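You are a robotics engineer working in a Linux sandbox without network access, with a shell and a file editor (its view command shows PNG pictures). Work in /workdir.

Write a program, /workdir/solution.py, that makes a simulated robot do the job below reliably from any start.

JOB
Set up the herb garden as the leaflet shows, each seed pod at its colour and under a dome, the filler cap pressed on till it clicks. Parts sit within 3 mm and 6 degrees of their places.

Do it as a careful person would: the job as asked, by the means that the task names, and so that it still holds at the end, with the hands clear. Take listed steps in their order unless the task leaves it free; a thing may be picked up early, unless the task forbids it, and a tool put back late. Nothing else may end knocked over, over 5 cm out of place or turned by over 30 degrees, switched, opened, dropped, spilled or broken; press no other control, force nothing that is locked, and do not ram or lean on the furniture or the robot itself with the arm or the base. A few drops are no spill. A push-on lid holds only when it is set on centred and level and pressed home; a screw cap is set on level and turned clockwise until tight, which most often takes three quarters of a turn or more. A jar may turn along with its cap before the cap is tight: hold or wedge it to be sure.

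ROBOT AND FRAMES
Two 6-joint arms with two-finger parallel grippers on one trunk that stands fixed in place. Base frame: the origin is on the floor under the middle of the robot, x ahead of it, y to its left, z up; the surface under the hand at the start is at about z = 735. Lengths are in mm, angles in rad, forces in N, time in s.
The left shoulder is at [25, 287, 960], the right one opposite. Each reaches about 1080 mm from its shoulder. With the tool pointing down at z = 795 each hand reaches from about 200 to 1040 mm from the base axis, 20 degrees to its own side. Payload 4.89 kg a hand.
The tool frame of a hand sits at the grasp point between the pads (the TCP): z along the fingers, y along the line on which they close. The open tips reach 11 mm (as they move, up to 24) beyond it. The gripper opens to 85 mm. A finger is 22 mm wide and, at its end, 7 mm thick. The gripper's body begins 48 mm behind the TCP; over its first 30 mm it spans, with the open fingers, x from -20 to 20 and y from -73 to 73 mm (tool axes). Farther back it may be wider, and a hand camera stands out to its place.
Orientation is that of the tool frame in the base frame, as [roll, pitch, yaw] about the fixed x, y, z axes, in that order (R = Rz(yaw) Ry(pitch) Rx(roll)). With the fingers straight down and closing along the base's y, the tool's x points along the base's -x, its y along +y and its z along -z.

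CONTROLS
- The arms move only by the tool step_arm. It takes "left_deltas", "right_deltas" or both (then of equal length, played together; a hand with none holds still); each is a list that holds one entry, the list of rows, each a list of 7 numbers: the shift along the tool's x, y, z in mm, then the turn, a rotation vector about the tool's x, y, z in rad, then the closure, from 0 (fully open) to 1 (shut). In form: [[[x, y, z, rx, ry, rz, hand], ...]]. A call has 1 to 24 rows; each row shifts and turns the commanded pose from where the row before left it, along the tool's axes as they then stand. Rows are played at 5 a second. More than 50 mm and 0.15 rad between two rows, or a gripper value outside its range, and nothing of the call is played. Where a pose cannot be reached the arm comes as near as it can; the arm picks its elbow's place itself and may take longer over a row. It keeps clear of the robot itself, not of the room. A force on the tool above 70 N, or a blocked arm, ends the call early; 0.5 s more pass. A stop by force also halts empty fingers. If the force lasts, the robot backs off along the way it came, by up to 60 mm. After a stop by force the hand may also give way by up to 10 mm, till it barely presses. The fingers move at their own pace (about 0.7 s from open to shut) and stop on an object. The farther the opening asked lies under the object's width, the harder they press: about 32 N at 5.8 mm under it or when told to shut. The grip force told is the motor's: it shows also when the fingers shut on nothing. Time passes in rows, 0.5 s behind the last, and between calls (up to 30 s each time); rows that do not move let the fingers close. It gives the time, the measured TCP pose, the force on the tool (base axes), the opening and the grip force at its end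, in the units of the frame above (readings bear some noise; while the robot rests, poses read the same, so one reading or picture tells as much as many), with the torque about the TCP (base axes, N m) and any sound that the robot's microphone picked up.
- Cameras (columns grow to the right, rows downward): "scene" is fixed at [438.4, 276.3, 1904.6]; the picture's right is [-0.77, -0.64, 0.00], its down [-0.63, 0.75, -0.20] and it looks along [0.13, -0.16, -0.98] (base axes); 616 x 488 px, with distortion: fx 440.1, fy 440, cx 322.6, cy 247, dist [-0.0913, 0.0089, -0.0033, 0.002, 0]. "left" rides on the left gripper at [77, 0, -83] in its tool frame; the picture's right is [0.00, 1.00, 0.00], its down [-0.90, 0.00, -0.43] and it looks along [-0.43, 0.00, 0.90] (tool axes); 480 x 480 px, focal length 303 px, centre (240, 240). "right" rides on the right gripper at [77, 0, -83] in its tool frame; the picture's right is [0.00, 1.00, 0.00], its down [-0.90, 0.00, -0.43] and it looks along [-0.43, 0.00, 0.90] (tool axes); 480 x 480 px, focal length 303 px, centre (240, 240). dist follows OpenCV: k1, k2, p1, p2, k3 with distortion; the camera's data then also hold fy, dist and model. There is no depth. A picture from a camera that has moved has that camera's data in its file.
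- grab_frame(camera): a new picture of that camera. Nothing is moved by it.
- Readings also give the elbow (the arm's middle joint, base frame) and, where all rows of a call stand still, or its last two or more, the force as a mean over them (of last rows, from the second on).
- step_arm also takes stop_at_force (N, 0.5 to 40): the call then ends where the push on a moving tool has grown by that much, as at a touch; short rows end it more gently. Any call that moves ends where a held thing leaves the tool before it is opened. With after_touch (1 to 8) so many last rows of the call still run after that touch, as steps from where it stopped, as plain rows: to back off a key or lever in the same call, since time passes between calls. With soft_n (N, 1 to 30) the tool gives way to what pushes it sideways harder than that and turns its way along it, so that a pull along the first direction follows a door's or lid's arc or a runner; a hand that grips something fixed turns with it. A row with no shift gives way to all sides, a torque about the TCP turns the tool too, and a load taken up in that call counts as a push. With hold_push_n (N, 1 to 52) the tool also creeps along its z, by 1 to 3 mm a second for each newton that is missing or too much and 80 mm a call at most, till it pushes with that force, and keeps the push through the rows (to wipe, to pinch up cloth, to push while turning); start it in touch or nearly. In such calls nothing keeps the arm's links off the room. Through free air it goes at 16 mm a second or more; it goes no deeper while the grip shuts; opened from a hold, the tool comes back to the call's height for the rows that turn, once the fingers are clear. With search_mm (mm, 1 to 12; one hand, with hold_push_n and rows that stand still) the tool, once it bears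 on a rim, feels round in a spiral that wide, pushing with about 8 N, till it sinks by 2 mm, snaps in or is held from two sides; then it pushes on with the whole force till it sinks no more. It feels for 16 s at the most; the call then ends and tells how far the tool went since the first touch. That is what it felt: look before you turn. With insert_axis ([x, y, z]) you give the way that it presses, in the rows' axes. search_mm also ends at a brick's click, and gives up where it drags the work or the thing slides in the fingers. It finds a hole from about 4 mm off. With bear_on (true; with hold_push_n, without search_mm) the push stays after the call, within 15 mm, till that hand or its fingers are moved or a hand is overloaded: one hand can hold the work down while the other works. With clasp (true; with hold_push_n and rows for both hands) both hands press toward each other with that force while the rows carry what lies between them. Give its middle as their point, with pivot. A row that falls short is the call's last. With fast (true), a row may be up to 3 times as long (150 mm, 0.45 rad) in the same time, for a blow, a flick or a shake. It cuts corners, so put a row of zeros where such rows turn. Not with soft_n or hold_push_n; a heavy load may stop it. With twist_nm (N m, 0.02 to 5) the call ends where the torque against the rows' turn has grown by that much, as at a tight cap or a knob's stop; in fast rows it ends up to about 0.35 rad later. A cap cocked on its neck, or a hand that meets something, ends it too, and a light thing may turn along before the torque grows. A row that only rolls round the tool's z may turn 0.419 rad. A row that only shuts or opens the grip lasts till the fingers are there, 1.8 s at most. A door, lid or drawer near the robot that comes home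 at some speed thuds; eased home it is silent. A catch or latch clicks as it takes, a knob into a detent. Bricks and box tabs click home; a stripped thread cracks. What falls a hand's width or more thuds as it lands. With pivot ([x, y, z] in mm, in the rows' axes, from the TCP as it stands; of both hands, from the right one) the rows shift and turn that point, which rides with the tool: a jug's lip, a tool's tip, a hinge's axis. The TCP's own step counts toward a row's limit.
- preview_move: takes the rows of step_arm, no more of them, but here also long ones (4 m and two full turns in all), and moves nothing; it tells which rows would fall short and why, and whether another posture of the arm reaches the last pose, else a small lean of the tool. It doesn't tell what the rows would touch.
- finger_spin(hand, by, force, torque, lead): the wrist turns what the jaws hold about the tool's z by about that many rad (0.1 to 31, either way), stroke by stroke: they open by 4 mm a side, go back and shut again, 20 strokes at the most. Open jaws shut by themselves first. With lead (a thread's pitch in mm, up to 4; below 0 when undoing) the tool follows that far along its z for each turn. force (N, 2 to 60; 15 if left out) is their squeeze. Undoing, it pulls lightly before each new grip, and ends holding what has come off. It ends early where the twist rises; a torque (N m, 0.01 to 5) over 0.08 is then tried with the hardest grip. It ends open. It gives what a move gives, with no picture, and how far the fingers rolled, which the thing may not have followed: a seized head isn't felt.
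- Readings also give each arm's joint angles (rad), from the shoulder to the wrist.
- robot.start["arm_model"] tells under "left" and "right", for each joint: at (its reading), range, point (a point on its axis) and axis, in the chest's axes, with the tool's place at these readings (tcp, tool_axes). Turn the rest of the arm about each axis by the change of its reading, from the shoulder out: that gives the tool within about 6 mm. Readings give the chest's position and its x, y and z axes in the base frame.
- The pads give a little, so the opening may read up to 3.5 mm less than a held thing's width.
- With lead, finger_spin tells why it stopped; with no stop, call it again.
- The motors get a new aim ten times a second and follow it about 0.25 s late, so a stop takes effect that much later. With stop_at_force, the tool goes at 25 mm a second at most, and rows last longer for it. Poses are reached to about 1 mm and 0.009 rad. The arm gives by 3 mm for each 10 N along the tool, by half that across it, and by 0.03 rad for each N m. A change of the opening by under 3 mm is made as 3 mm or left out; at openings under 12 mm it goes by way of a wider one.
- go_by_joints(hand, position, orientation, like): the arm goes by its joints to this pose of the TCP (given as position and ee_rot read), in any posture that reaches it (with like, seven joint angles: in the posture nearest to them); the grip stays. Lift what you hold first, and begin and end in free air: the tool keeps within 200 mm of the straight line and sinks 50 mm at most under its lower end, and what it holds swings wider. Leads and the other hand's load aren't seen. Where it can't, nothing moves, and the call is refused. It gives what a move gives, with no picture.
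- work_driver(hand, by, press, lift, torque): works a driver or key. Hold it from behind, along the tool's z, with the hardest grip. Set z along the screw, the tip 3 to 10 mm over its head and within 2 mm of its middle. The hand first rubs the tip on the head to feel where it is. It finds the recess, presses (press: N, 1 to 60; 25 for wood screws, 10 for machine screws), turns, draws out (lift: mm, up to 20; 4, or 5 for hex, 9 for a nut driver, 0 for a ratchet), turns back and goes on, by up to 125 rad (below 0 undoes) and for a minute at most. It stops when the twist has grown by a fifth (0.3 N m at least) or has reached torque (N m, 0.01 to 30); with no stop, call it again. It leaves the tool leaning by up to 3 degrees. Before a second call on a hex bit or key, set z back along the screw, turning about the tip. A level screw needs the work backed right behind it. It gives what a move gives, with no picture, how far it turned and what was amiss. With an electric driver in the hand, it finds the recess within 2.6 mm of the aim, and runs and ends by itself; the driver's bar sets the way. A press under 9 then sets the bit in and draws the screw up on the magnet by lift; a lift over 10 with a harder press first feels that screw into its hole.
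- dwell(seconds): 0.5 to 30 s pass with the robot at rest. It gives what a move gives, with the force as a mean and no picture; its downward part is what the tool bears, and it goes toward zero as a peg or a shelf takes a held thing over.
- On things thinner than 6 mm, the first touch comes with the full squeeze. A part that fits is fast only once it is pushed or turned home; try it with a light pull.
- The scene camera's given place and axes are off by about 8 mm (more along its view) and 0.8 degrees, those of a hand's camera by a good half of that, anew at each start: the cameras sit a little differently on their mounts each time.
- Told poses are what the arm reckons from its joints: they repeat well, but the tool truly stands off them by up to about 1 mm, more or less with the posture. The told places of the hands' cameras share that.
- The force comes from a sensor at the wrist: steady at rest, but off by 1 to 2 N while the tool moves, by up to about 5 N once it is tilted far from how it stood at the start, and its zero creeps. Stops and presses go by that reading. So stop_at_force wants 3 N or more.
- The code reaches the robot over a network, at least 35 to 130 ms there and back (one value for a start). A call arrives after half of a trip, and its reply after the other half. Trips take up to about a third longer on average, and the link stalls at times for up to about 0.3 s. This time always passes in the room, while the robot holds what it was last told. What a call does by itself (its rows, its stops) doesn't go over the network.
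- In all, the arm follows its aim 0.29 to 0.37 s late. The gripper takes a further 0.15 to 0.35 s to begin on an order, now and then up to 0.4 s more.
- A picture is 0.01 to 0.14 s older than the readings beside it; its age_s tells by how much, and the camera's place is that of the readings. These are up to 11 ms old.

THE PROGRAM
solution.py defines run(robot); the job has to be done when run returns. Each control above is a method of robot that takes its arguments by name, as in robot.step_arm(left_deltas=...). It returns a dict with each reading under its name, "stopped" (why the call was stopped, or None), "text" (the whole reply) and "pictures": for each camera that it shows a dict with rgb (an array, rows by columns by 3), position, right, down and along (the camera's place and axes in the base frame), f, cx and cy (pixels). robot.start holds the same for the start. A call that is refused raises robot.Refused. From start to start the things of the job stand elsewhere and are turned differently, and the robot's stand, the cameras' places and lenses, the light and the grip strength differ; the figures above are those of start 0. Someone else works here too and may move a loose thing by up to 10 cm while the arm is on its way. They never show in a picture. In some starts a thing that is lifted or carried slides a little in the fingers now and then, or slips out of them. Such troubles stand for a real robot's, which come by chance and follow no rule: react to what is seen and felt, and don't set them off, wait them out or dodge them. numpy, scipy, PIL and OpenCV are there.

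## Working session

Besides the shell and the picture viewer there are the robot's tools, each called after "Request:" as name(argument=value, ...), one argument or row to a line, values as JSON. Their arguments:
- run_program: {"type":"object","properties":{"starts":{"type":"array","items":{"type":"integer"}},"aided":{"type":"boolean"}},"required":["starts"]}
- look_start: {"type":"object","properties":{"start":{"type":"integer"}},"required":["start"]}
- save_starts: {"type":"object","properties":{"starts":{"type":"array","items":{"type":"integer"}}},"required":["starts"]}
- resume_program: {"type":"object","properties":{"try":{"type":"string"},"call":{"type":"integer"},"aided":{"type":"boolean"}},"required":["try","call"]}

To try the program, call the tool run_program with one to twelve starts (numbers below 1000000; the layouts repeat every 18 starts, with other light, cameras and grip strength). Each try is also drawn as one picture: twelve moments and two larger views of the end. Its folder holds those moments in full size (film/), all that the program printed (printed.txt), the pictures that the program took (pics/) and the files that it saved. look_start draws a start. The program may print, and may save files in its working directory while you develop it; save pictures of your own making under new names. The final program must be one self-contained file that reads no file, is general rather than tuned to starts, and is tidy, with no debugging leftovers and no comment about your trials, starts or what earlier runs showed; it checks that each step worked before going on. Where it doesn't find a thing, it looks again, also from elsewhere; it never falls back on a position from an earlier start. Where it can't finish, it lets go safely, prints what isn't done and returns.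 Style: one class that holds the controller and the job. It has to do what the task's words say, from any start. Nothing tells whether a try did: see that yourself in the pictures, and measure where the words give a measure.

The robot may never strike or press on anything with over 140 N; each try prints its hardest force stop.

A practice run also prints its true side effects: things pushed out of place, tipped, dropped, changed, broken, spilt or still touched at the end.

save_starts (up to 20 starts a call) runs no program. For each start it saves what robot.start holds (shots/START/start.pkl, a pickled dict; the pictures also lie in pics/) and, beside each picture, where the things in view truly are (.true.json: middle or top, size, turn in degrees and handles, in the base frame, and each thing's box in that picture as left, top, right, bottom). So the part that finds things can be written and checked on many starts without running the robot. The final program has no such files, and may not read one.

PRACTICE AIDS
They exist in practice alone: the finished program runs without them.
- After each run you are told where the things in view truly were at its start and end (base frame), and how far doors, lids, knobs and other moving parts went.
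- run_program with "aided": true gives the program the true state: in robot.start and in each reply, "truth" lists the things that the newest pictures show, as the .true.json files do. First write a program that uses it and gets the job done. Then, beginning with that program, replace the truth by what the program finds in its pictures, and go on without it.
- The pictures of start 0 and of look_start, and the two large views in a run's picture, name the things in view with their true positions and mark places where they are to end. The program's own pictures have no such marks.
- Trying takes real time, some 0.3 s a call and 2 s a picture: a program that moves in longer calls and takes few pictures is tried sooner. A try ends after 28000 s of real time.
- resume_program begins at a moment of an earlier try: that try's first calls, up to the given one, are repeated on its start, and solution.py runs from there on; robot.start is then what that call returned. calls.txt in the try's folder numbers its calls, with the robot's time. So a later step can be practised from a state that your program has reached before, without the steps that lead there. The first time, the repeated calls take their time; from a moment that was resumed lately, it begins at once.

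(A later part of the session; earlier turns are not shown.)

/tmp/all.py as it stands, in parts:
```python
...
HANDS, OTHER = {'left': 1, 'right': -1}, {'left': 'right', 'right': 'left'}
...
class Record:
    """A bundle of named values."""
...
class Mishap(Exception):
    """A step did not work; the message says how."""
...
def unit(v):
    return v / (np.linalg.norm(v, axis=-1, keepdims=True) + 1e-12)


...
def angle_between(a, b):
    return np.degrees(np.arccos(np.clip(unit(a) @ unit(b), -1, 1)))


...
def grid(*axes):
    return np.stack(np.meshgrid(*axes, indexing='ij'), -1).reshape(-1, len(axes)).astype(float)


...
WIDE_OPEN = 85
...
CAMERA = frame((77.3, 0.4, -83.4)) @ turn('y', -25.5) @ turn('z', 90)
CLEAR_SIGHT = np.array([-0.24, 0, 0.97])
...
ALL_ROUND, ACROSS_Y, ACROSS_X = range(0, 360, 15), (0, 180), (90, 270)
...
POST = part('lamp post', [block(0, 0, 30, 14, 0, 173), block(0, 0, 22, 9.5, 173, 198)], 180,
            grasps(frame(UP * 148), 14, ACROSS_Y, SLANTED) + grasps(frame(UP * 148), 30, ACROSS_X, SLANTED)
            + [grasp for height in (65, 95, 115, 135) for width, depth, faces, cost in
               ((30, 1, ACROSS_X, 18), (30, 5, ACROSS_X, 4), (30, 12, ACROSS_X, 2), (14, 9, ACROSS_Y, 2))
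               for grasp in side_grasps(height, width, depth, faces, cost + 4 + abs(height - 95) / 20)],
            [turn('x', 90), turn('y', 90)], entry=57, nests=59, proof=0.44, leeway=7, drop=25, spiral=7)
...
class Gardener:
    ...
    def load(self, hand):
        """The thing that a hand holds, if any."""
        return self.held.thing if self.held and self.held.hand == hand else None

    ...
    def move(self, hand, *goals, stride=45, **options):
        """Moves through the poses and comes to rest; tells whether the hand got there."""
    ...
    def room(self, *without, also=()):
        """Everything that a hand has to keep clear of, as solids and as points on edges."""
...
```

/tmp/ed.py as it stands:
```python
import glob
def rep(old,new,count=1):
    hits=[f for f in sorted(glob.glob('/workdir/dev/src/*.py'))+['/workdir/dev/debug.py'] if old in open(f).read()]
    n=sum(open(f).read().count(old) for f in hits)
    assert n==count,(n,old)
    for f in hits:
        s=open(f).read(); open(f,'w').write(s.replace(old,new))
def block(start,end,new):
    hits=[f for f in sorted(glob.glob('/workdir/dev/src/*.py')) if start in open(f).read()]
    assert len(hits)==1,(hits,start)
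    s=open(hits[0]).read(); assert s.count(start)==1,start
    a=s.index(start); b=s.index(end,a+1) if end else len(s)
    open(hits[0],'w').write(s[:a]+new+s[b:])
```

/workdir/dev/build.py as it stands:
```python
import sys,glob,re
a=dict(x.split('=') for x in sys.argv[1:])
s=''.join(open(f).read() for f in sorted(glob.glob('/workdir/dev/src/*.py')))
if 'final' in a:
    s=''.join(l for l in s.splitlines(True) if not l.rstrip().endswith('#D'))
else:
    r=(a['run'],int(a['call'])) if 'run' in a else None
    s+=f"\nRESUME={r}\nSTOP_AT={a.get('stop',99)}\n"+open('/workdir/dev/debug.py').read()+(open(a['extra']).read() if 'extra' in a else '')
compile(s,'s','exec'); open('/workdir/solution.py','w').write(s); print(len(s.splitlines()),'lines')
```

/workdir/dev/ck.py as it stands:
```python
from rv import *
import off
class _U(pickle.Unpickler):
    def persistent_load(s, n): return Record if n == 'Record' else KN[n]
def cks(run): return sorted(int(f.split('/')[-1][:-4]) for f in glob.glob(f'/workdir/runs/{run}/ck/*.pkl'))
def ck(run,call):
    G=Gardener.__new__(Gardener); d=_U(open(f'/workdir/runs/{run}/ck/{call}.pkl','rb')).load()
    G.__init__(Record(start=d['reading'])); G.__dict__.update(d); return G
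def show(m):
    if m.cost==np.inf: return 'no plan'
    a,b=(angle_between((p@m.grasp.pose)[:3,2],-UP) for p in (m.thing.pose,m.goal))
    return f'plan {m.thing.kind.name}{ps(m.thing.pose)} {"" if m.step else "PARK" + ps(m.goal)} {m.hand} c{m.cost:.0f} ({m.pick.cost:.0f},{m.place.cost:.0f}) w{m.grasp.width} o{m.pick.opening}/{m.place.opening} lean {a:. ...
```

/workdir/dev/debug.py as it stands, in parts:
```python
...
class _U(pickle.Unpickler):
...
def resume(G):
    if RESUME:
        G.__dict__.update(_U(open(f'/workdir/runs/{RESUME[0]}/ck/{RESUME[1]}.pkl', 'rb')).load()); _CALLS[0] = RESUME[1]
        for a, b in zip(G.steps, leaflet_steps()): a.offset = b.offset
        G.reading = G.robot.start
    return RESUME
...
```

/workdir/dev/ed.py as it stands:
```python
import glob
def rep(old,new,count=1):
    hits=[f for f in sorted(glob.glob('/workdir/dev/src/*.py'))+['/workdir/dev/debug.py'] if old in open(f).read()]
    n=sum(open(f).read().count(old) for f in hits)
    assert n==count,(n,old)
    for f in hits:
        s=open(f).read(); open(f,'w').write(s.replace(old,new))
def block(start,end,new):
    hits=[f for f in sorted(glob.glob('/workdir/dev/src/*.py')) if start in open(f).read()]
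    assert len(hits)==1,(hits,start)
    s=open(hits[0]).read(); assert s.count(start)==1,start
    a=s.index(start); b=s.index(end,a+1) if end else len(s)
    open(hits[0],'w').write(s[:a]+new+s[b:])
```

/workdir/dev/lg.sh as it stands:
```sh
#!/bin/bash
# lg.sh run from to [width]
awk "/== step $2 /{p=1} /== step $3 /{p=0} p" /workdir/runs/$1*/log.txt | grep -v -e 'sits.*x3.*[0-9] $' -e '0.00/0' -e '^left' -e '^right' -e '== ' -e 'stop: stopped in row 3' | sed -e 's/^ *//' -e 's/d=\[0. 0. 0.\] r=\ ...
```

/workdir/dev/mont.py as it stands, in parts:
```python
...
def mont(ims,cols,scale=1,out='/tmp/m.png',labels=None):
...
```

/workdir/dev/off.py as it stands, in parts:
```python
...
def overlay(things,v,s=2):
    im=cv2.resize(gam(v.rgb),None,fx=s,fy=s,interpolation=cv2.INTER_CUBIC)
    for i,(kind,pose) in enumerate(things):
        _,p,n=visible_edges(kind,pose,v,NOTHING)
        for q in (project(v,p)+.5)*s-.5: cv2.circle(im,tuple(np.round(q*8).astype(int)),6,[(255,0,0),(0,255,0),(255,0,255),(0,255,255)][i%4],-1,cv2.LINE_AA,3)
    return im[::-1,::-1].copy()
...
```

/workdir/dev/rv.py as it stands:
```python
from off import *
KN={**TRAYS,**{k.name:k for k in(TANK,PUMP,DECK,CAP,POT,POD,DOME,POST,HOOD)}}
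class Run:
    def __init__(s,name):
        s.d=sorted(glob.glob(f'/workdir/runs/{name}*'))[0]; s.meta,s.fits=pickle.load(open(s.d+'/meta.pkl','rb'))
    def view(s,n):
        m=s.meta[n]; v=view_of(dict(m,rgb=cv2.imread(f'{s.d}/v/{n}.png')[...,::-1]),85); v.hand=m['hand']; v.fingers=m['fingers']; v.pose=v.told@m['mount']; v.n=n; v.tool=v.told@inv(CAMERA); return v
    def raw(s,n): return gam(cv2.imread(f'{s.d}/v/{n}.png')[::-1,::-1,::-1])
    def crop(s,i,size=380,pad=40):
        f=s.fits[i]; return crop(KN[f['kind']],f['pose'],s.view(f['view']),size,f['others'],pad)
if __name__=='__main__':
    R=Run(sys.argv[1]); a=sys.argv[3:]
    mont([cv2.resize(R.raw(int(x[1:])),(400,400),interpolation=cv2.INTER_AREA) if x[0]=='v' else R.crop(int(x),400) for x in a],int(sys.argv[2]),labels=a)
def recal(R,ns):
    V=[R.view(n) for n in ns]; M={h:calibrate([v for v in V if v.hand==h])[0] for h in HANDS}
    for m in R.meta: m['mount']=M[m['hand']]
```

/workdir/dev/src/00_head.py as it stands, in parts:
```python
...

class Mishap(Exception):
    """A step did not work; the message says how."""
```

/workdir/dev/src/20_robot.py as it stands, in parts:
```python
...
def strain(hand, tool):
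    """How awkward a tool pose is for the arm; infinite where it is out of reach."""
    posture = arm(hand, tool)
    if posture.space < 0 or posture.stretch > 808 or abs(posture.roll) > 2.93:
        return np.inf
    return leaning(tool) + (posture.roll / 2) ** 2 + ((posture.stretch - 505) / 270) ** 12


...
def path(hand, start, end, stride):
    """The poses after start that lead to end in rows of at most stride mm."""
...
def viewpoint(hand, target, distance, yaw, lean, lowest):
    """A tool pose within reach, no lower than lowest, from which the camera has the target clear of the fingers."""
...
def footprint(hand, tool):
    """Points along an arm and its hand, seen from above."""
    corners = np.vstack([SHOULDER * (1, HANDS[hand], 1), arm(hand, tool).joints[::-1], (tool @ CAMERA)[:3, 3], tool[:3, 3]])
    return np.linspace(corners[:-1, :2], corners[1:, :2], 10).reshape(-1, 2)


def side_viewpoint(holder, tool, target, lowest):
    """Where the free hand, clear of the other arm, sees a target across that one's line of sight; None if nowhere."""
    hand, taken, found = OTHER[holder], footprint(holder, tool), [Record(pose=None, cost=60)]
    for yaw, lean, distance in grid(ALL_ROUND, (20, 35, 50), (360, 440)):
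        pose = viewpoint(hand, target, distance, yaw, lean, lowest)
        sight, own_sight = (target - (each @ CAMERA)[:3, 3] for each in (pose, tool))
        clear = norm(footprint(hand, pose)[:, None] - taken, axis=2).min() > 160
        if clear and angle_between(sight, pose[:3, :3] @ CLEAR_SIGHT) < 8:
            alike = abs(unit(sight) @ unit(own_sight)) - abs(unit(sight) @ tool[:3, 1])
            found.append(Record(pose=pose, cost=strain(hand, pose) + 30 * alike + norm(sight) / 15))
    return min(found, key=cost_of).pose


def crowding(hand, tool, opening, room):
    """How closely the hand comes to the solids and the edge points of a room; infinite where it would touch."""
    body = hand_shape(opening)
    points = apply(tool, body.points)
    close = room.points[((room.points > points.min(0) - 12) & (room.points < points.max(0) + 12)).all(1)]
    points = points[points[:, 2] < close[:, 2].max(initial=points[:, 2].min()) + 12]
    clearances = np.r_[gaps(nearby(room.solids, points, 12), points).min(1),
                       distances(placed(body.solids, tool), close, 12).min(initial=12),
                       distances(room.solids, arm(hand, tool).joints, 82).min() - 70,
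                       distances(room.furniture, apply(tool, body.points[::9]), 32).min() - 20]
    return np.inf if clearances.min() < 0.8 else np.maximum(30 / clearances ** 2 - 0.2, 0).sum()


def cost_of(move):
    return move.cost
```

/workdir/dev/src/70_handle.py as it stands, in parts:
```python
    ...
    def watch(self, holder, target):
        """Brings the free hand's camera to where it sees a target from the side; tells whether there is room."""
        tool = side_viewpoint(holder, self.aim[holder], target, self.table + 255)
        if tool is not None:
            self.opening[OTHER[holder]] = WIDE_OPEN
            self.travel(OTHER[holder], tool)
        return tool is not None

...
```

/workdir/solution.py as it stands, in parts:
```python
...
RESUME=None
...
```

```bash
cd /workdir/dev && cat > /tmp/e.py <<'EOF'
import sys; sys.path.insert(0,'/workdir/dev')
from ed import *
block('def side_viewpoint(','def crowding(','')
rep('''def cost_of(move):
    return move.cost
''','''def side_viewpoint(holder, tool, target, lowest, room):
    """Where the free hand, clear of the other arm, sees a target across that one's line of sight; None if nowhere."""
    hand, taken, found = OTHER[holder], footprint(holder, tool), [Record(pose=None, cost=60)]
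    for yaw, lean, distance in grid(ALL_ROUND, (20, 35, 50), (360, 440)):
        pose = viewpoint(hand, target, distance, yaw, lean, lowest)
        sight, own_sight = (target - (each @ CAMERA)[:3, 3] for each in (pose, tool))
        clear = norm(footprint(hand, pose)[:, None] - taken, axis=2).min() > 170
        if clear and angle_between(sight, pose[:3, :3] @ CLEAR_SIGHT) < 8:
            alike = abs(unit(sight) @ unit(own_sight)) - abs(unit(sight) @ tool[:3, 1])
            cost = strain(hand, pose) + crowding(hand, pose, WIDE_OPEN, room) + 30 * alike + norm(sight) / 15
            found.append(Record(pose=pose, cost=cost))
    return min(found, key=cost_of).pose
''')
rep('''class Mishap(Exception):
    """A step did not work; the message says how."""
''','''class Mishap(Exception):
    """A step did not work; the message says how."""


def cost_of(option):
    return option.cost
''')
rep("target, self.table + 255)\n        if tool is not None","target, self.table + 255, self.room())\n        if tool is not None")
EOF
python /tmp/e.py; for r in 019_start27 018_start18 019_start36 018_start34 015_start22; do grep -m1 "== step 18" ../runs/$r/log.txt; done; python build.py run=019_start27 call=$(grep -m1 "== step 18" ../runs/019_start27/log.txt | awk '{print $7}') stop=19
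```

```text
== step 18 lamp post call 363 t=722 real=950 cpu=72
== step 18 lamp post call 380 t=787 real=1133 cpu=78
== step 18 lamp post call 377 t=726 real=1012 cpu=120
== step 18 lamp post call 396 t=812 real=1291 cpu=136
== step 18 lamp post call 427 t=938 real=1400 cpu=168
1782 lines
```

```bash
cd /workdir/dev && cat > /tmp/e.py <<'EOF'
import sys; sys.path.insert(0,'/workdir/dev')
from ed import *
rep('''        G.__dict__.update(_U(open(f'/workdir/runs/{RESUME[0]}/ck/{RESUME[1]}.pkl', 'rb')).load()); _CALLS[0] = RESUME[1]
''','''        C = [(_U(open(f'/workdir/runs/{r}/ck/{c}.pkl', 'rb')).load(), c) for r, c in RESUME]
        d, _CALLS[0] = min(C, key=lambda x: abs(x[0]['reading']['time'] - G.robot.start['time']) + sum(norm(np.subtract(x[0]['reading'][h + '_position'], G.robot.start[h + '_position'])) for h in HANDS))
        G.__dict__.update(d)
''')
EOF
python /tmp/e.py; sed -i "s/r=(a\['run'\],int(a\['call'\])) if/r=list(zip(a['run'].split(','),map(int,a['call'].split(',')))) if/" build.py; python build.py run=019_start27,018_start18,019_start36,018_start34,015_start22 call=363,380,377,396,427 stop=19
```

```text
1784 lines
```

Request:
resume_program(
  try="019_start27",
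  call=363,
)

```text
start 27: the program ran to its end; ended at 796 s after 29 calls; force stops 0; side effects: none; picture: runs/020_start27/film.png
truly, at the start (base frame, mm): herb garden tank middle [622.0, 46.0, 773.0], turned -84.0 degrees; water pump middle [517.0, 337.0, 761.0], turned -87.0 degrees; planting deck middle [687.0, 369.0, 751.0], turned -84.0 degrees; net pot middle [439.0, 464.0, 765.0], turned -48.0 degrees; basil seed pod middle [573.0, -321.0, 769.0], turned -85.0 degrees; sprouting dome middle [497.0, -169.0, 757.0], turned -85.0 degrees; net pot middle [565.0, 409.0, 765.0], turned -84.0 degrees; chives seed pod middle [559.0, -164.0, 769.0], turned -85.0 degrees; sprouting dome middle [466.0, -225.0, 757.0], turned -85.0 degrees; net pot middle [571.0, 356.0, 765.0], turned -84.0 degrees; dill seed pod middle [599.0, -278.0, 769.0], turned 70.0 degrees; sprouting dome middle [507.0, -274.0, 757.0], turned -85.0 degrees; net pot middle [469.0, 226.0, 765.0], turned 21.0 degrees; mint seed pod middle [666.0, -414.0, 765.0], turned 142.0 degrees; sprouting dome middle [475.0, -330.0, 757.0], turned -85.0 degrees; net pot middle [582.0, 251.0, 765.0], turned -84.0 degrees
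truly, at the end (base frame, mm): herb garden tank middle [622.0, 46.0, 773.0], turned -84.0 degrees; planting deck middle [609.0, 45.0, 817.0], turned -84.0 degrees; net pot middle [608.0, -52.0, 797.0], turned -147.0 degrees; basil seed pod middle [586.0, 139.0, 805.0], turned -19.0 degrees; sprouting dome middle [592.0, 90.0, 829.0], turned -21.0 degrees; net pot middle [597.0, 44.0, 797.0], turned -167.0 degrees; chives seed pod middle [592.0, 91.0, 805.0], turned -11.0 degrees; sprouting dome middle [598.0, 44.0, 829.0], turned 42.0 degrees; net pot middle [592.0, 91.0, 797.0], turned -153.0 degrees; dill seed pod middle [597.0, 45.0, 805.0], turned 105.0 degrees; sprouting dome middle [608.0, -52.0, 829.0], turned -5.0 degrees; net pot middle [586.0, 139.0, 797.0], turned -41.0 degrees; mint seed pod middle [602.0, -4.0, 805.0], turned -139.0 degrees; sprouting dome middle [586.0, 138.0, 829.0], turned -22.0 degrees; net pot middle [602.0, -4.0, 797.0], turned -153.0 degrees; chilli seed pod middle [608.0, -51.0, 805.0], turned -19.0 degrees
```

```bash
cd /workdir/dev && ./lg.sh 020_start27 18 20 130 | grep -v 'seed pod'; cat > /tmp/b.py <<'EOF'
import sys; sys.path.insert(0,'/workdir/dev')
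from ck import *
R=Run(sys.argv[1])
ims=[]
for f in [f for f in R.fits if f['tag']=='held'][-2:]:
    v=R.view(f['view']); ims.append(cv2.resize(overlay([(POST,f['pose'])],v),(700,700),interpolation=cv2.INTER_AREA))
mont(ims,2)
EOF
python /tmp/b.py 020_start27
```

```text
plan lamp post(491.3,451.6,767.8 y137.2 t95.6) left c44 (21,16) w30 o39/46 lean 55/54
register v2 0.61/3546 d=[ 0.8 -0.8 0.6] yaw 0.16
plan lamp post(491.3,451.6,767.8 y137.2 t95.6) left c44 (21,16) w30 o39/46 lean 55/54
confirm#18 lamp post v3 0.88/61 d=[ 0.1 0.9 -0.9] r=[ 0.1 -0.1 -0.1]
grip True 30.0 41.7 [ 1.3 -3.4 2. ]
hold 0.87 gain -0.00 moved 0.0 d=[ 0. -0. -0.] r=[0. 0. 0.]
held#19 lamp post v4 0.70/35 
side 6 [-0.8 0.9 -0.8] [ 0.42 1074. ]
hold 0.13 gain 0.41 moved 5.5 d=[-0.5 0. 4.8] r=[-0. 0.4 -0. ]
held#20 lamp post v5 0.55/36 
held#21 lamp post v6 0.54/159 
register v5 0.50/143 d=[-0.1 -0.1 -0. ] yaw 0.00
aim [58. -0.69 38.14] 30.0
side 8 [-0.5 0.8 -0.7] [ 0.42 1058. ]
hold 0.51 gain 0.03 moved 1.5 d=[1.3 0. 0.7] r=[-0. -0.1 0. ]
held#22 lamp post v7 0.52/27 
held#23 lamp post v8 0.54/159 
register v7 0.40/131 d=[0. 0.1 0. ] yaw 0.00
aim [51.19 0.27 36.93] 30.0
touch 0.8 [-0. 0.2] [-3.2 0. 0.4] 30.0 41.1
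sits#24 lamp post 18 v9x1 0.57/95 d=[0.3 1.4 0. ] y-0.1 t0.0 
END calls 392 real=793 cpu=15
```

View /tmp/m.png

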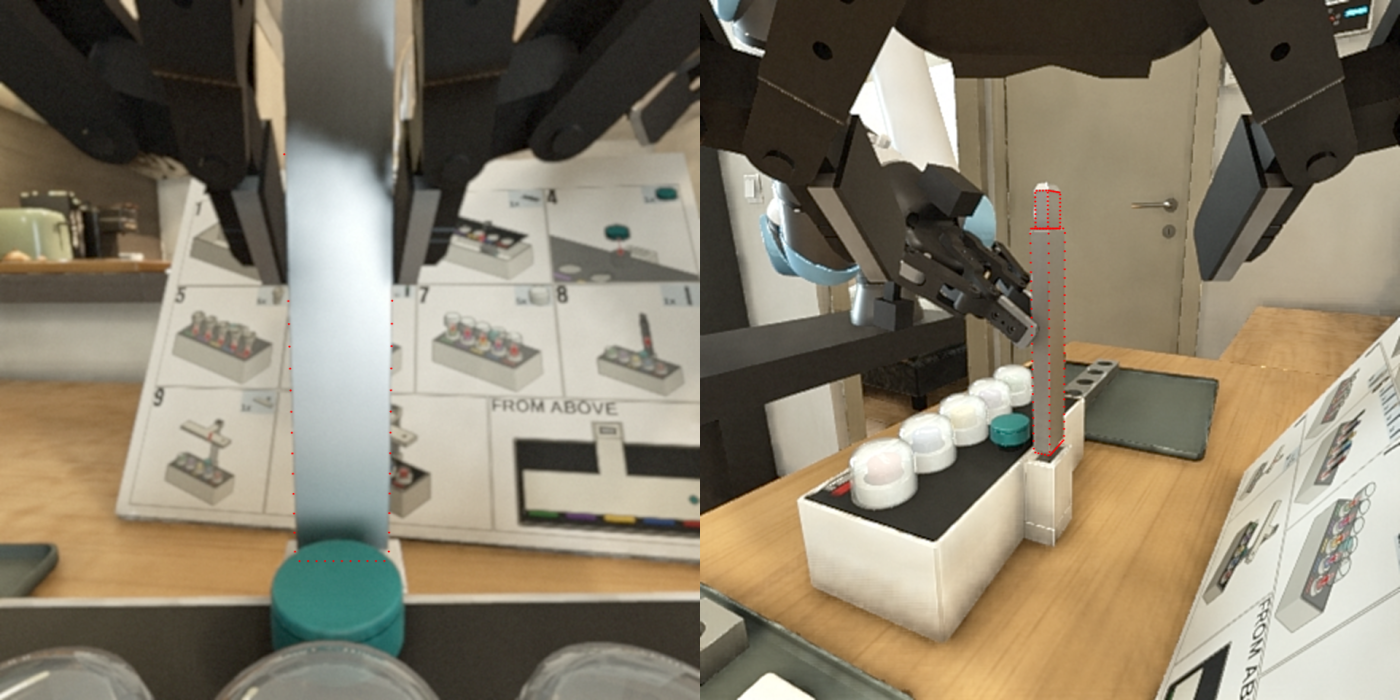

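```bash
cd /workdir/dev && for f in ../runs/0*/log.txt; do grep -B1 -A9 "slipped out" $f | grep -E "LOST|found" | head -2 | tr '\n' ' ' | sed "s|^|$(basename $(dirname $f))|; s/$/\n/" | cut -c1-170; done; python build.py
```

```text
011_start0   LOST pump (624.1,419.7,769.7 y112.4 t0.2)    found pump (614.8,421.1,738.9 y109.0 t0.0) 0.41 
012_start9   LOST pump (641.7,47.9,758.9 y96.2 t0.2)    found pump (640.1,48.3,743.5 y95.6 t0.0) 0.48 
013_start3   LOST net pot (550.4,343.4,915.6 y96.5 t61.5)    found net pot (510.7,326.9,750.4 y19.3 t80.8) 0.7 
013_start4   LOST pump (468.0,210.9,759.4 y32.5 t0.1)    found pump (470.0,249.9,738.7 y20.4 t0.0) 0.44 
015_start19   LOST net pot (686.7,101.8,819.0 y-4.9 t0.4)    found net pot (723.2,127.8,746.8 y-70.8 t81.2) 0.62 
018_start27   LOST pump (641.9,48.5,768.8 y96.2 t0.1)    found pump (628.4,50.6,751.9 y93.3 t100.0) 0.35 
019_start32   LOST pump (366.9,429.0,886.8 y65.6 t0.3) 
1784 lines
```

Request:
run_program(
  starts=[35,40,41,42,43,44,45,46,47,48],
  aided=true,
)

```text
start 35: the program ran to its end; ended at 965 s after 452 calls; force stops 0; side effects: none; picture: runs/021_start35/film.png
truly, at the start (base frame, mm): herb garden tank middle [715.0, 25.0, 773.0], turned -88.0 degrees; water pump middle [545.0, 406.0, 761.0], turned 77.0 degrees; planting deck middle [774.0, 366.0, 751.0], turned -90.0 degrees; net pot middle [656.0, 471.0, 765.0], turned -90.0 degrees; basil seed pod middle [633.0, -324.0, 769.0], turned 102.0 degrees; sprouting dome middle [607.0, -166.0, 757.0], turned -90.0 degrees; net pot middle [656.0, 418.0, 765.0], turned -90.0 degrees; chives seed pod middle [669.0, -166.0, 769.0], turned -90.0 degrees; sprouting dome middle [571.0, -219.0, 757.0], turned -90.0 degrees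; net pot middle [657.0, 366.0, 765.0], turned -90.0 degrees; dill seed pod middle [669.0, -272.0, 769.0], turned -90.0 degrees; sprouting dome middle [607.0, -272.0, 757.0], turned -90.0 degrees; net pot middle [657.0, 313.0, 765.0], turned -90.0 degrees; mint seed pod middle [758.0, -424.0, 765.0], turned 81.0 degrees; sprouting dome middle [571.0, -325.0, 757.0], turned -90.0 degrees; net pot middle [562.0, 254.0, 765.0], turned -74.0 degrees
truly, at the end (base frame, mm): herb garden tank middle [715.0, 25.0, 773.0], turned -88.0 degrees; planting deck middle [700.0, 24.0, 817.0], turned -88.0 degrees; net pot middle [689.0, 24.0, 797.0], turned -159.0 degrees; basil seed pod middle [685.0, 120.0, 805.0], turned 164.0 degrees; sprouting dome middle [689.0, 23.0, 829.0], turned -78.0 degrees; net pot middle [690.0, -25.0, 797.0], turned -166.0 degrees; chives seed pod middle [687.0, 72.0, 805.0], turned -28.0 degrees; sprouting dome middle [687.0, 71.0, 829.0], turned -9.0 degrees; net pot middle [687.0, 71.0, 797.0], turned 153.0 degrees; dill seed pod middle [689.0, 24.0, 805.0], turned -44.0 degrees; sprouting dome middle [685.0, 119.0, 829.0], turned -14.0 degrees; net pot middle [685.0, 119.0, 797.0], turned -163.0 degrees; mint seed pod middle [689.0, -25.0, 805.0], turned 162.0 degrees; sprouting dome middle [691.0, -73.0, 829.0], turned -27.0 degrees; net pot middle [691.0, -73.0, 797.0], turned -147.0 degrees; chilli seed pod middle [690.0, -72.0, 805.0], turned -28.0 degrees
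The herb garden is set up.

start 40: the program ran to its end; ended at 1034 s after 489 calls; force stops 0; side effects: none; picture: runs/021_start40/film.png
truly, at the start (base frame, mm): herb garden tank middle [617.0, 36.0, 773.0], turned -90.0 degrees; water pump middle [464.0, 372.0, 761.0], turned 6.0 degrees; planting deck middle [691.0, 366.0, 751.0], turned -88.0 degrees; net pot middle [571.0, 468.0, 765.0], turned -88.0 degrees; basil seed pod middle [571.0, -328.0, 769.0], turned -88.0 degrees; sprouting dome middle [503.0, -172.0, 757.0], turned -88.0 degrees; net pot middle [526.0, 452.0, 755.0], turned -16.0 degrees; chives seed pod middle [595.0, -174.0, 769.0], turned -164.0 degrees; sprouting dome middle [469.0, -226.0, 757.0], turned -88.0 degrees; net pot middle [573.0, 362.0, 765.0], turned -89.0 degrees; dill seed pod middle [569.0, -275.0, 769.0], turned -88.0 degrees; sprouting dome middle [507.0, -278.0, 757.0], turned -88.0 degrees; net pot middle [575.0, 310.0, 765.0], turned -88.0 degrees; mint seed pod middle [573.0, -381.0, 769.0], turned -88.0 degrees; sprouting dome middle [473.0, -332.0, 757.0], turned -88.0 degrees; net pot middle [577.0, 257.0, 765.0], turned -88.0 degrees
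truly, at the end (base frame, mm): herb garden tank middle [617.0, 36.0, 773.0], turned -90.0 degrees; planting deck middle [604.0, 35.0, 817.0], turned -90.0 degrees; net pot middle [592.0, 131.0, 797.0], turned 165.0 degrees; basil seed pod middle [592.0, 132.0, 805.0], turned -29.0 degrees; sprouting dome middle [592.0, -14.0, 829.0], turned -44.0 degrees; net pot middle [593.0, -62.0, 797.0], turned 122.0 degrees; chives seed pod middle [591.0, 83.0, 805.0], turned -121.0 degrees; sprouting dome middle [593.0, 35.0, 829.0], turned -132.0 degrees; net pot middle [591.0, 84.0, 797.0], turned -170.0 degrees; dill seed pod middle [593.0, 35.0, 805.0], turned -43.0 degrees; sprouting dome middle [591.0, 84.0, 829.0], turned -11.0 degrees; net pot middle [593.0, 35.0, 797.0], turned -165.0 degrees; mint seed pod middle [592.0, -13.0, 805.0], turned -25.0 degrees; sprouting dome middle [592.0, 132.0, 829.0], turned -27.0 degrees; net pot middle [592.0, -13.0, 797.0], turned -148.0 degrees; chilli seed pod middle [593.0, -61.0, 805.0], turned -146.0 degrees
The herb garden is set up.

start 41: the program ran to its end; ended at 878 s after 432 calls; force stops 0; side effects: none; picture: runs/021_start41/film.png
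truly, at the start (base frame, mm): herb garden tank middle [810.0, 33.0, 773.0], turned -89.0 degrees; water pump middle [713.0, 393.0, 761.0], turned 169.0 degrees; planting deck middle [895.0, 358.0, 751.0], turned -84.0 degrees; net pot middle [721.0, 466.0, 765.0], turned -20.0 degrees; basil seed pod middle [772.0, -336.0, 769.0], turned -89.0 degrees; sprouting dome middle [706.0, -179.0, 757.0], turned -89.0 degrees; net pot middle [773.0, 398.0, 765.0], turned -84.0 degrees; chives seed pod middle [768.0, -178.0, 769.0], turned -89.0 degrees; sprouting dome middle [671.0, -232.0, 757.0], turned -89.0 degrees; net pot middle [779.0, 345.0, 765.0], turned -84.0 degrees; dill seed pod middle [770.0, -283.0, 769.0], turned -89.0 degrees; sprouting dome middle [708.0, -284.0, 757.0], turned -89.0 degrees; net pot middle [785.0, 293.0, 765.0], turned -84.0 degrees; mint seed pod middle [773.0, -389.0, 769.0], turned -89.0 degrees; sprouting dome middle [674.0, -338.0, 757.0], turned -89.0 degrees; net pot middle [790.0, 240.0, 765.0], turned -84.0 degrees
truly, at the end (base frame, mm): herb garden tank middle [810.0, 33.0, 773.0], turned -89.0 degrees; planting deck middle [796.0, 33.0, 817.0], turned -89.0 degrees; net pot middle [783.0, 130.0, 797.0], turned -110.0 degrees; basil seed pod middle [785.0, 130.0, 805.0], turned -15.0 degrees; sprouting dome middle [784.0, -15.0, 829.0], turned -43.0 degrees; net pot middle [785.0, -15.0, 797.0], turned -158.0 degrees; chives seed pod middle [784.0, 82.0, 805.0], turned -29.0 degrees; sprouting dome middle [784.0, 32.0, 829.0], turned -44.0 degrees; net pot middle [785.0, 33.0, 797.0], turned -55.0 degrees; dill seed pod middle [786.0, 33.0, 805.0], turned -43.0 degrees; sprouting dome middle [783.0, 81.0, 829.0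], turned -30.0 degrees; net pot middle [785.0, -62.0, 797.0], turned -159.0 degrees; mint seed pod middle [786.0, -15.0, 805.0], turned -27.0 degrees; sprouting dome middle [784.0, 131.0, 829.0], turned 30.0 degrees; net pot middle [784.0, 81.0, 797.0], turned -96.0 degrees; chilli seed pod middle [785.0, -61.0, 805.0], turned -29.0 degrees
The herb garden is set up.

start 42: the program ran to its end; ended at 858 s after 430 calls; force stops 0; side effects: none; picture: runs/021_start42/film.png
truly, at the start (base frame, mm): herb garden tank middle [608.0, 44.0, 773.0], turned -96.0 degrees; water pump middle [457.0, 339.0, 761.0], turned 91.0 degrees; planting deck middle [686.0, 357.0, 751.0], turned -92.0 degrees; net pot middle [572.0, 466.0, 765.0], turned -92.0 degrees; basil seed pod middle [570.0, -318.0, 769.0], turned -90.0 degrees; sprouting dome middle [508.0, -159.0, 757.0], turned -90.0 degrees; net pot middle [570.0, 413.0, 765.0], turned -92.0 degrees; chives seed pod middle [570.0, -159.0, 769.0], turned -90.0 degrees; sprouting dome middle [472.0, -212.0, 757.0], turned -90.0 degrees; net pot middle [480.0, 399.0, 765.0], turned -75.0 degrees; dill seed pod middle [570.0, -265.0, 769.0], turned -90.0 degrees; sprouting dome middle [508.0, -265.0, 757.0], turned -90.0 degrees; net pot middle [567.0, 308.0, 765.0], turned -92.0 degrees; mint seed pod middle [570.0, -370.0, 769.0], turned -90.0 degrees; sprouting dome middle [472.0, -318.0, 757.0], turned -90.0 degrees; net pot middle [565.0, 255.0, 765.0], turned -92.0 degrees
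truly, at the end (base frame, mm): herb garden tank middle [608.0, 44.0, 773.0], turned -96.0 degrees; planting deck middle [594.0, 45.0, 817.0], turned -96.0 degrees; net pot middle [572.0, -50.0, 797.0], turned 144.0 degrees; basil seed pod middle [593.0, 141.0, 805.0], turned -37.0 degrees; sprouting dome middle [582.0, 47.0, 829.0], turned -81.0 degrees; net pot middle [577.0, -3.0, 797.0], turned -84.0 degrees; chives seed pod middle [587.0, 95.0, 805.0], turned -37.0 degrees; sprouting dome middle [587.0, 93.0, 829.0], turned -6.0 degrees; net pot middle [582.0, 47.0, 797.0], turned -146.0 degrees; dill seed pod middle [583.0, 48.0, 805.0], turned -49.0 degrees; sprouting dome middle [572.0, -50.0, 829.0], turned -22.0 degrees; net pot middle [587.0, 94.0, 797.0], turned 144.0 degrees; mint seed pod middle [576.0, -2.0, 805.0], turned -37.0 degrees; sprouting dome middle [592.0, 140.0, 829.0], turned -21.0 degrees; net pot middle [593.0, 141.0, 797.0], turned -174.0 degrees; chilli seed pod middle [572.0, -50.0, 805.0], turned -37.0 degrees
The herb garden is set up.

start 43: the program ran to its end; ended at 885 s after 429 calls; force stops 0; side effects: none; picture: runs/021_start43/film.png
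truly, at the start (base frame, mm): herb garden tank middle [422.0, 5.0, 773.0], turned 179.0 degrees; water pump middle [352.0, 308.0, 761.0], turned -90.0 degrees; planting deck middle [559.0, 310.0, 751.0], turned -90.0 degrees; net pot middle [327.0, 431.0, 765.0], turned 95.0 degrees; basil seed pod middle [420.0, -381.0, 769.0], turned -93.0 degrees; sprouting dome middle [366.0, -220.0, 757.0], turned -93.0 degrees; net pot middle [440.0, 362.0, 765.0], turned -89.0 degrees; chives seed pod middle [428.0, -223.0, 769.0], turned -93.0 degrees; sprouting dome middle [327.0, -271.0, 757.0], turned -93.0 degrees; net pot middle [442.0, 309.0, 765.0], turned -90.0 degrees; dill seed pod middle [422.0, -329.0, 769.0], turned -93.0 degrees; sprouting dome middle [361.0, -325.0, 757.0], turned -93.0 degrees; net pot middle [442.0, 256.0, 765.0], turned -90.0 degrees; mint seed pod middle [417.0, -434.0, 769.0], turned -93.0 degrees; sprouting dome middle [322.0, -376.0, 757.0], turned -93.0 degrees; net pot middle [383.0, 214.0, 765.0], turned 86.0 degrees
truly, at the end (base frame, mm): herb garden tank middle [422.0, 5.0, 773.0], turned 179.0 degrees; planting deck middle [423.0, 18.0, 817.0], turned 179.0 degrees; sprouting dome middle [422.0, 29.0, 829.0], turned -64.0 degrees; net pot middle [375.0, 31.0, 797.0], turned -117.0 degrees; sprouting dome middle [521.0, 29.0, 829.0], turned -95.0 degrees; net pot middle [422.0, 29.0, 797.0], turned 152.0 degrees; sprouting dome middle [374.0, 31.0, 829.0], turned -79.0 degrees; net pot middle [520.0, 29.0, 797.0], turned -91.0 degrees; sprouting dome middle [327.0, 32.0, 829.0], turned -81.0 degrees; net pot middle [327.0, 32.0, 797.0], turned 85.0 degrees; chilli seed pod middle [329.0, 32.0, 805.0], turned 23.0 degrees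; lamp post middle [421.0, -56.0, 857.0], turned -1.0 degrees; grow lamp hood middle [422.0, -4.0, 940.0], turned 179.0 degrees; filler cap middle [422.0, -19.0, 826.0], turned 84.0 degrees
The herb garden is set up.

start 44: the program ran to its end; ended at 862 s after 433 calls; force stops 0; side effects: none; picture: runs/021_start44/film.png
truly, at the start (base frame, mm): herb garden tank middle [371.0, 142.0, 773.0], turned -102.0 degrees; water pump middle [318.0, 467.0, 761.0], turned 149.0 degrees; planting deck middle [542.0, 445.0, 751.0], turned -90.0 degrees; net pot middle [425.0, 551.0, 765.0], turned -90.0 degrees; basil seed pod middle [432.0, -221.0, 769.0], turned -87.0 degrees; sprouting dome middle [362.0, -66.0, 757.0], turned -87.0 degrees; net pot middle [425.0, 498.0, 765.0], turned -90.0 degrees; chives seed pod middle [423.0, -63.0, 769.0], turned -87.0 degrees; sprouting dome middle [328.0, -121.0, 757.0], turned -87.0 degrees; net pot middle [425.0, 445.0, 765.0], turned -90.0 degrees; dill seed pod middle [429.0, -168.0, 769.0], turned -87.0 degrees; sprouting dome middle [367.0, -172.0, 757.0], turned -87.0 degrees; net pot middle [332.0, 325.0, 765.0], turned 18.0 degrees; mint seed pod middle [434.0, -274.0, 769.0], turned -87.0 degrees; sprouting dome middle [334.0, -226.0, 757.0], turned -87.0 degrees; net pot middle [425.0, 339.0, 765.0], turned -90.0 degrees
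truly, at the end (base frame, mm): herb garden tank middle [369.0, 143.0, 773.0], turned -102.0 degrees; planting deck middle [355.0, 146.0, 817.0], turned -102.0 degrees; net pot middle [344.0, 148.0, 797.0], turned -12.0 degrees; basil seed pod middle [362.0, 244.0, 805.0], turned -38.0 degrees; sprouting dome middle [353.0, 194.0, 829.0], turned -54.0 degrees; net pot middle [334.0, 101.0, 797.0], turned 139.0 degrees; chives seed pod middle [353.0, 195.0, 805.0], turned -72.0 degrees; sprouting dome middle [334.0, 101.0, 829.0], turned -23.0 degrees; net pot middle [324.0, 54.0, 797.0], turned 153.0 degrees; dill seed pod middle [344.0, 149.0, 805.0], turned -55.0 degrees; sprouting dome middle [324.0, 54.0, 829.0], turned -40.0 degrees; net pot middle [354.0, 195.0, 797.0], turned -9.0 degrees; mint seed pod middle [335.0, 102.0, 805.0], turned -39.0 degrees; sprouting dome middle [363.0, 243.0, 829.0], turned -40.0 degrees; net pot middle [363.0, 243.0, 797.0], turned -3.0 degrees; chilli seed pod middle [323.0, 54.0, 805.0], turned 39.0 degrees
The herb garden is set up.

start 45: the program ran to its end; ended at 887 s after 442 calls; force stops 0; side effects: none; picture: runs/021_start45/film.png
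truly, at the start (base frame, mm): herb garden tank middle [622.0, 46.0, 773.0], turned -84.0 degrees; water pump middle [517.0, 337.0, 761.0], turned -87.0 degrees; planting deck middle [687.0, 369.0, 751.0], turned -84.0 degrees; net pot middle [439.0, 464.0, 765.0], turned -48.0 degrees; basil seed pod middle [573.0, -322.0, 769.0], turned -85.0 degrees; sprouting dome middle [497.0, -169.0, 757.0], turned -85.0 degrees; net pot middle [565.0, 408.0, 765.0], turned -84.0 degrees; chives seed pod middle [559.0, -164.0, 769.0], turned -85.0 degrees; sprouting dome middle [466.0, -225.0, 757.0], turned -85.0 degrees; net pot middle [571.0, 356.0, 765.0], turned -84.0 degrees; dill seed pod middle [599.0, -278.0, 769.0], turned 70.0 degrees; sprouting dome middle [506.0, -275.0, 757.0], turned -85.0 degrees; net pot middle [470.0, 226.0, 765.0], turned 21.0 degrees; mint seed pod middle [665.0, -415.0, 765.0], turned 142.0 degrees; sprouting dome middle [475.0, -330.0, 757.0], turned -85.0 degrees; net pot middle [583.0, 251.0, 765.0], turned -84.0 degrees
truly, at the end (base frame, mm): herb garden tank middle [622.0, 46.0, 773.0], turned -84.0 degrees; planting deck middle [608.0, 44.0, 817.0], turned -84.0 degrees; net pot middle [607.0, -52.0, 797.0], turned -147.0 degrees; basil seed pod middle [586.0, 139.0, 805.0], turned -17.0 degrees; sprouting dome middle [597.0, 43.0, 829.0], turned -48.0 degrees; net pot middle [597.0, 43.0, 797.0], turned -168.0 degrees; chives seed pod middle [592.0, 91.0, 805.0], turned -19.0 degrees; sprouting dome middle [586.0, 137.0, 829.0], turned -20.0 degrees; net pot middle [591.0, 90.0, 797.0], turned -150.0 degrees; dill seed pod middle [596.0, 43.0, 805.0], turned 105.0 degrees; sprouting dome middle [602.0, -6.0, 829.0],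 turned -1.0 degrees; net pot middle [602.0, -5.0, 797.0], turned -35.0 degrees; mint seed pod middle [603.0, -5.0, 805.0], turned -138.0 degrees; sprouting dome middle [608.0, -52.0, 829.0], turned -2.0 degrees; net pot middle [586.0, 138.0, 797.0], turned -152.0 degrees; chilli seed pod middle [607.0, -52.0, 805.0], turned -20.0 degrees
The herb garden is set up.

start 46: the program ran to its end; ended at 893 s after 432 calls; force stops 0; side effects: none; picture: runs/021_start46/film.png
truly, at the start (base frame, mm): herb garden tank middle [411.0, -22.0, 773.0], turned -89.0 degrees; water pump middle [255.0, 325.0, 761.0], turned -79.0 degrees; planting deck middle [468.0, 283.0, 751.0], turned -91.0 degrees; net pot middle [354.0, 391.0, 765.0], turned -91.0 degrees; basil seed pod middle [370.0, -383.0, 769.0], turned -88.0 degrees; sprouting dome middle [303.0, -226.0, 757.0], turned -88.0 degrees; net pot middle [353.0, 339.0, 765.0], turned -91.0 degrees; chives seed pod middle [365.0, -224.0, 769.0], turned -88.0 degrees; sprouting dome middle [269.0, -280.0, 757.0], turned -88.0 degrees; net pot middle [351.0, 286.0, 765.0], turned -91.0 degrees; dill seed pod middle [400.0, -322.0, 769.0], turned -83.0 degrees; sprouting dome middle [307.0, -332.0, 757.0], turned -88.0 degrees; net pot middle [279.0, 249.0, 765.0], turned -80.0 degrees; mint seed pod middle [372.0, -435.0, 769.0], turned -88.0 degrees; sprouting dome middle [272.0, -386.0, 757.0], turned -88.0 degrees; net pot middle [349.0, 180.0, 765.0], turned -91.0 degrees
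truly, at the end (base frame, mm): herb garden tank middle [411.0, -22.0, 773.0], turned -89.0 degrees; planting deck middle [397.0, -22.0, 820.0], turned -89.0 degrees; net pot middle [387.0, -118.0, 801.0], turned -166.0 degrees; basil seed pod middle [384.0, 74.0, 809.0], turned -27.0 degrees; sprouting dome middle [385.0, 26.0, 833.0], turned -60.0 degrees; net pot middle [386.0, -70.0, 801.0], turned -94.0 degrees; chives seed pod middle [385.0, 26.0, 809.0], turned -27.0 degrees; sprouting dome middle [389.0, -117.0, 833.0], turned -43.0 degrees; net pot middle [382.0, 75.0, 801.0], turned -132.0 degrees; dill seed pod middle [386.0, -23.0, 809.0], turned -35.0 degrees; sprouting dome middle [384.0, 75.0, 833.0], turned -12.0 degrees; net pot middle [383.0, 26.0, 801.0], turned -107.0 degrees; mint seed pod middle [387.0, -69.0, 809.0], turned -27.0 degrees; sprouting dome middle [386.0, -22.0, 833.0], turned -40.0 degrees; net pot middle [385.0, -23.0, 801.0], turned -104.0 degrees; chilli seed pod middle [389.0, -118.0, 809.0], turned -27.0 degrees
The herb garden is set up.

start 47: the program ran to its end; ended at 916 s after 445 calls; force stops 0; side effects: none; picture: runs/021_start47/film.png
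truly, at the start (base frame, mm): herb garden tank middle [480.0, 140.0, 773.0], turned -90.0 degrees; water pump middle [336.0, 472.0, 761.0], turned -80.0 degrees; planting deck middle [547.0, 437.0, 751.0], turned -91.0 degrees; net pot middle [433.0, 545.0, 765.0], turned -91.0 degrees; basil seed pod middle [414.0, -238.0, 769.0], turned -87.0 degrees; sprouting dome middle [345.0, -83.0, 757.0], turned -87.0 degrees; net pot middle [432.0, 493.0, 765.0], turned -91.0 degrees; chives seed pod middle [438.0, -83.0, 769.0], turned -142.0 degrees; sprouting dome middle [312.0, -137.0, 757.0], turned -87.0 degrees; net pot middle [352.0, 411.0, 765.0], turned 113.0 degrees; dill seed pod middle [412.0, -185.0, 769.0], turned -87.0 degrees; sprouting dome middle [350.0, -188.0, 757.0], turned -87.0 degrees; net pot middle [429.0, 387.0, 765.0], turned -91.0 degrees; mint seed pod middle [417.0, -291.0, 769.0], turned -87.0 degrees; sprouting dome middle [317.0, -243.0, 757.0], turned -87.0 degrees; net pot middle [391.0, 314.0, 765.0], turned 79.0 degrees
truly, at the end (base frame, mm): herb garden tank middle [480.0, 140.0, 773.0], turned -90.0 degrees; planting deck middle [467.0, 140.0, 817.0], turned -90.0 degrees; net pot middle [455.0, 44.0, 797.0], turned 152.0 degrees; basil seed pod middle [455.0, 236.0, 805.0], turned -26.0 degrees; sprouting dome middle [454.0, 139.0, 829.0], turned -73.0 degrees; net pot middle [456.0, 236.0, 797.0], turned 134.0 degrees; chives seed pod middle [454.0, 189.0, 805.0], turned -111.0 degrees; sprouting dome middle [455.0, 44.0, 829.0], turned -56.0 degrees; net pot middle [455.0, 140.0, 797.0], turned 99.0 degrees; dill seed pod middle [455.0, 140.0, 805.0], turned -87.0 degrees; sprouting dome middle [455.0, 187.0, 829.0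], turned -11.0 degrees; net pot middle [455.0, 93.0, 797.0], turned -168.0 degrees; mint seed pod middle [454.0, 94.0, 805.0], turned -28.0 degrees; sprouting dome middle [455.0, 92.0, 829.0], turned 2.0 degrees; net pot middle [455.0, 188.0, 797.0], turned 37.0 degrees; chilli seed pod middle [455.0, 43.0, 805.0], turned -57.0 degrees
The herb garden is set up.

start 48: the program ran to its end; ended at 907 s after 444 calls; force stops 0; side effects: none; picture: runs/021_start48/film.png
truly, at the start (base frame, mm): herb garden tank middle [722.0, 37.0, 773.0], turned -91.0 degrees; water pump middle [595.0, 329.0, 761.0], turned -86.0 degrees; planting deck middle [779.0, 355.0, 751.0], turned -88.0 degrees; net pot middle [658.0, 457.0, 765.0], turned -88.0 degrees; basil seed pod middle [670.0, -318.0, 769.0], turned -90.0 degrees; sprouting dome middle [608.0, -159.0, 757.0], turned -90.0 degrees; net pot middle [660.0, 404.0, 765.0], turned -88.0 degrees; chives seed pod middle [670.0, -159.0, 769.0], turned -90.0 degrees; sprouting dome middle [572.0, -212.0, 757.0], turned -90.0 degrees; net pot middle [662.0, 351.0, 765.0], turned -89.0 degrees; dill seed pod middle [670.0, -265.0, 769.0], turned -90.0 degrees; sprouting dome middle [608.0, -265.0, 757.0], turned -90.0 degrees; net pot middle [663.0, 299.0, 765.0], turned -88.0 degrees; mint seed pod middle [670.0, -370.0, 769.0], turned -90.0 degrees; sprouting dome middle [572.0, -318.0, 757.0], turned -90.0 degrees; net pot middle [631.0, 238.0, 765.0], turned 176.0 degrees
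truly, at the end (base frame, mm): herb garden tank middle [722.0, 37.0, 773.0], turned -91.0 degrees; planting deck middle [709.0, 37.0, 817.0], turned -91.0 degrees; net pot middle [697.0, 85.0, 797.0], turned 153.0 degrees; basil seed pod middle [698.0, 132.0, 805.0], turned -30.0 degrees; sprouting dome middle [698.0, 132.0, 829.0], turned -30.0 degrees; net pot middle [696.0, -60.0, 797.0], turned 180.0 degrees; chives seed pod middle [698.0, 85.0, 805.0], turned -31.0 degrees; sprouting dome middle [696.0, 36.0, 829.0], turned 147.0 degrees; net pot middle [696.0, 36.0, 797.0], turned -165.0 degrees; dill seed pod middle [697.0, 36.0, 805.0], turned -38.0 degrees; sprouting dome middle [697.0, 84.0, 829.0], turned -17.0 degrees; net pot middle [697.0, -12.0, 797.0], turned -147.0 degrees; mint seed pod middle [697.0, -12.0, 805.0], turned -29.0 degrees; sprouting dome middle [696.0, -60.0, 829.0], turned -28.0 degrees; net pot middle [698.0, 133.0, 797.0], turned 102.0 degrees; chilli seed pod middle [697.0, -60.0, 805.0], turned -29.0 degrees
The herb garden is set up.
```

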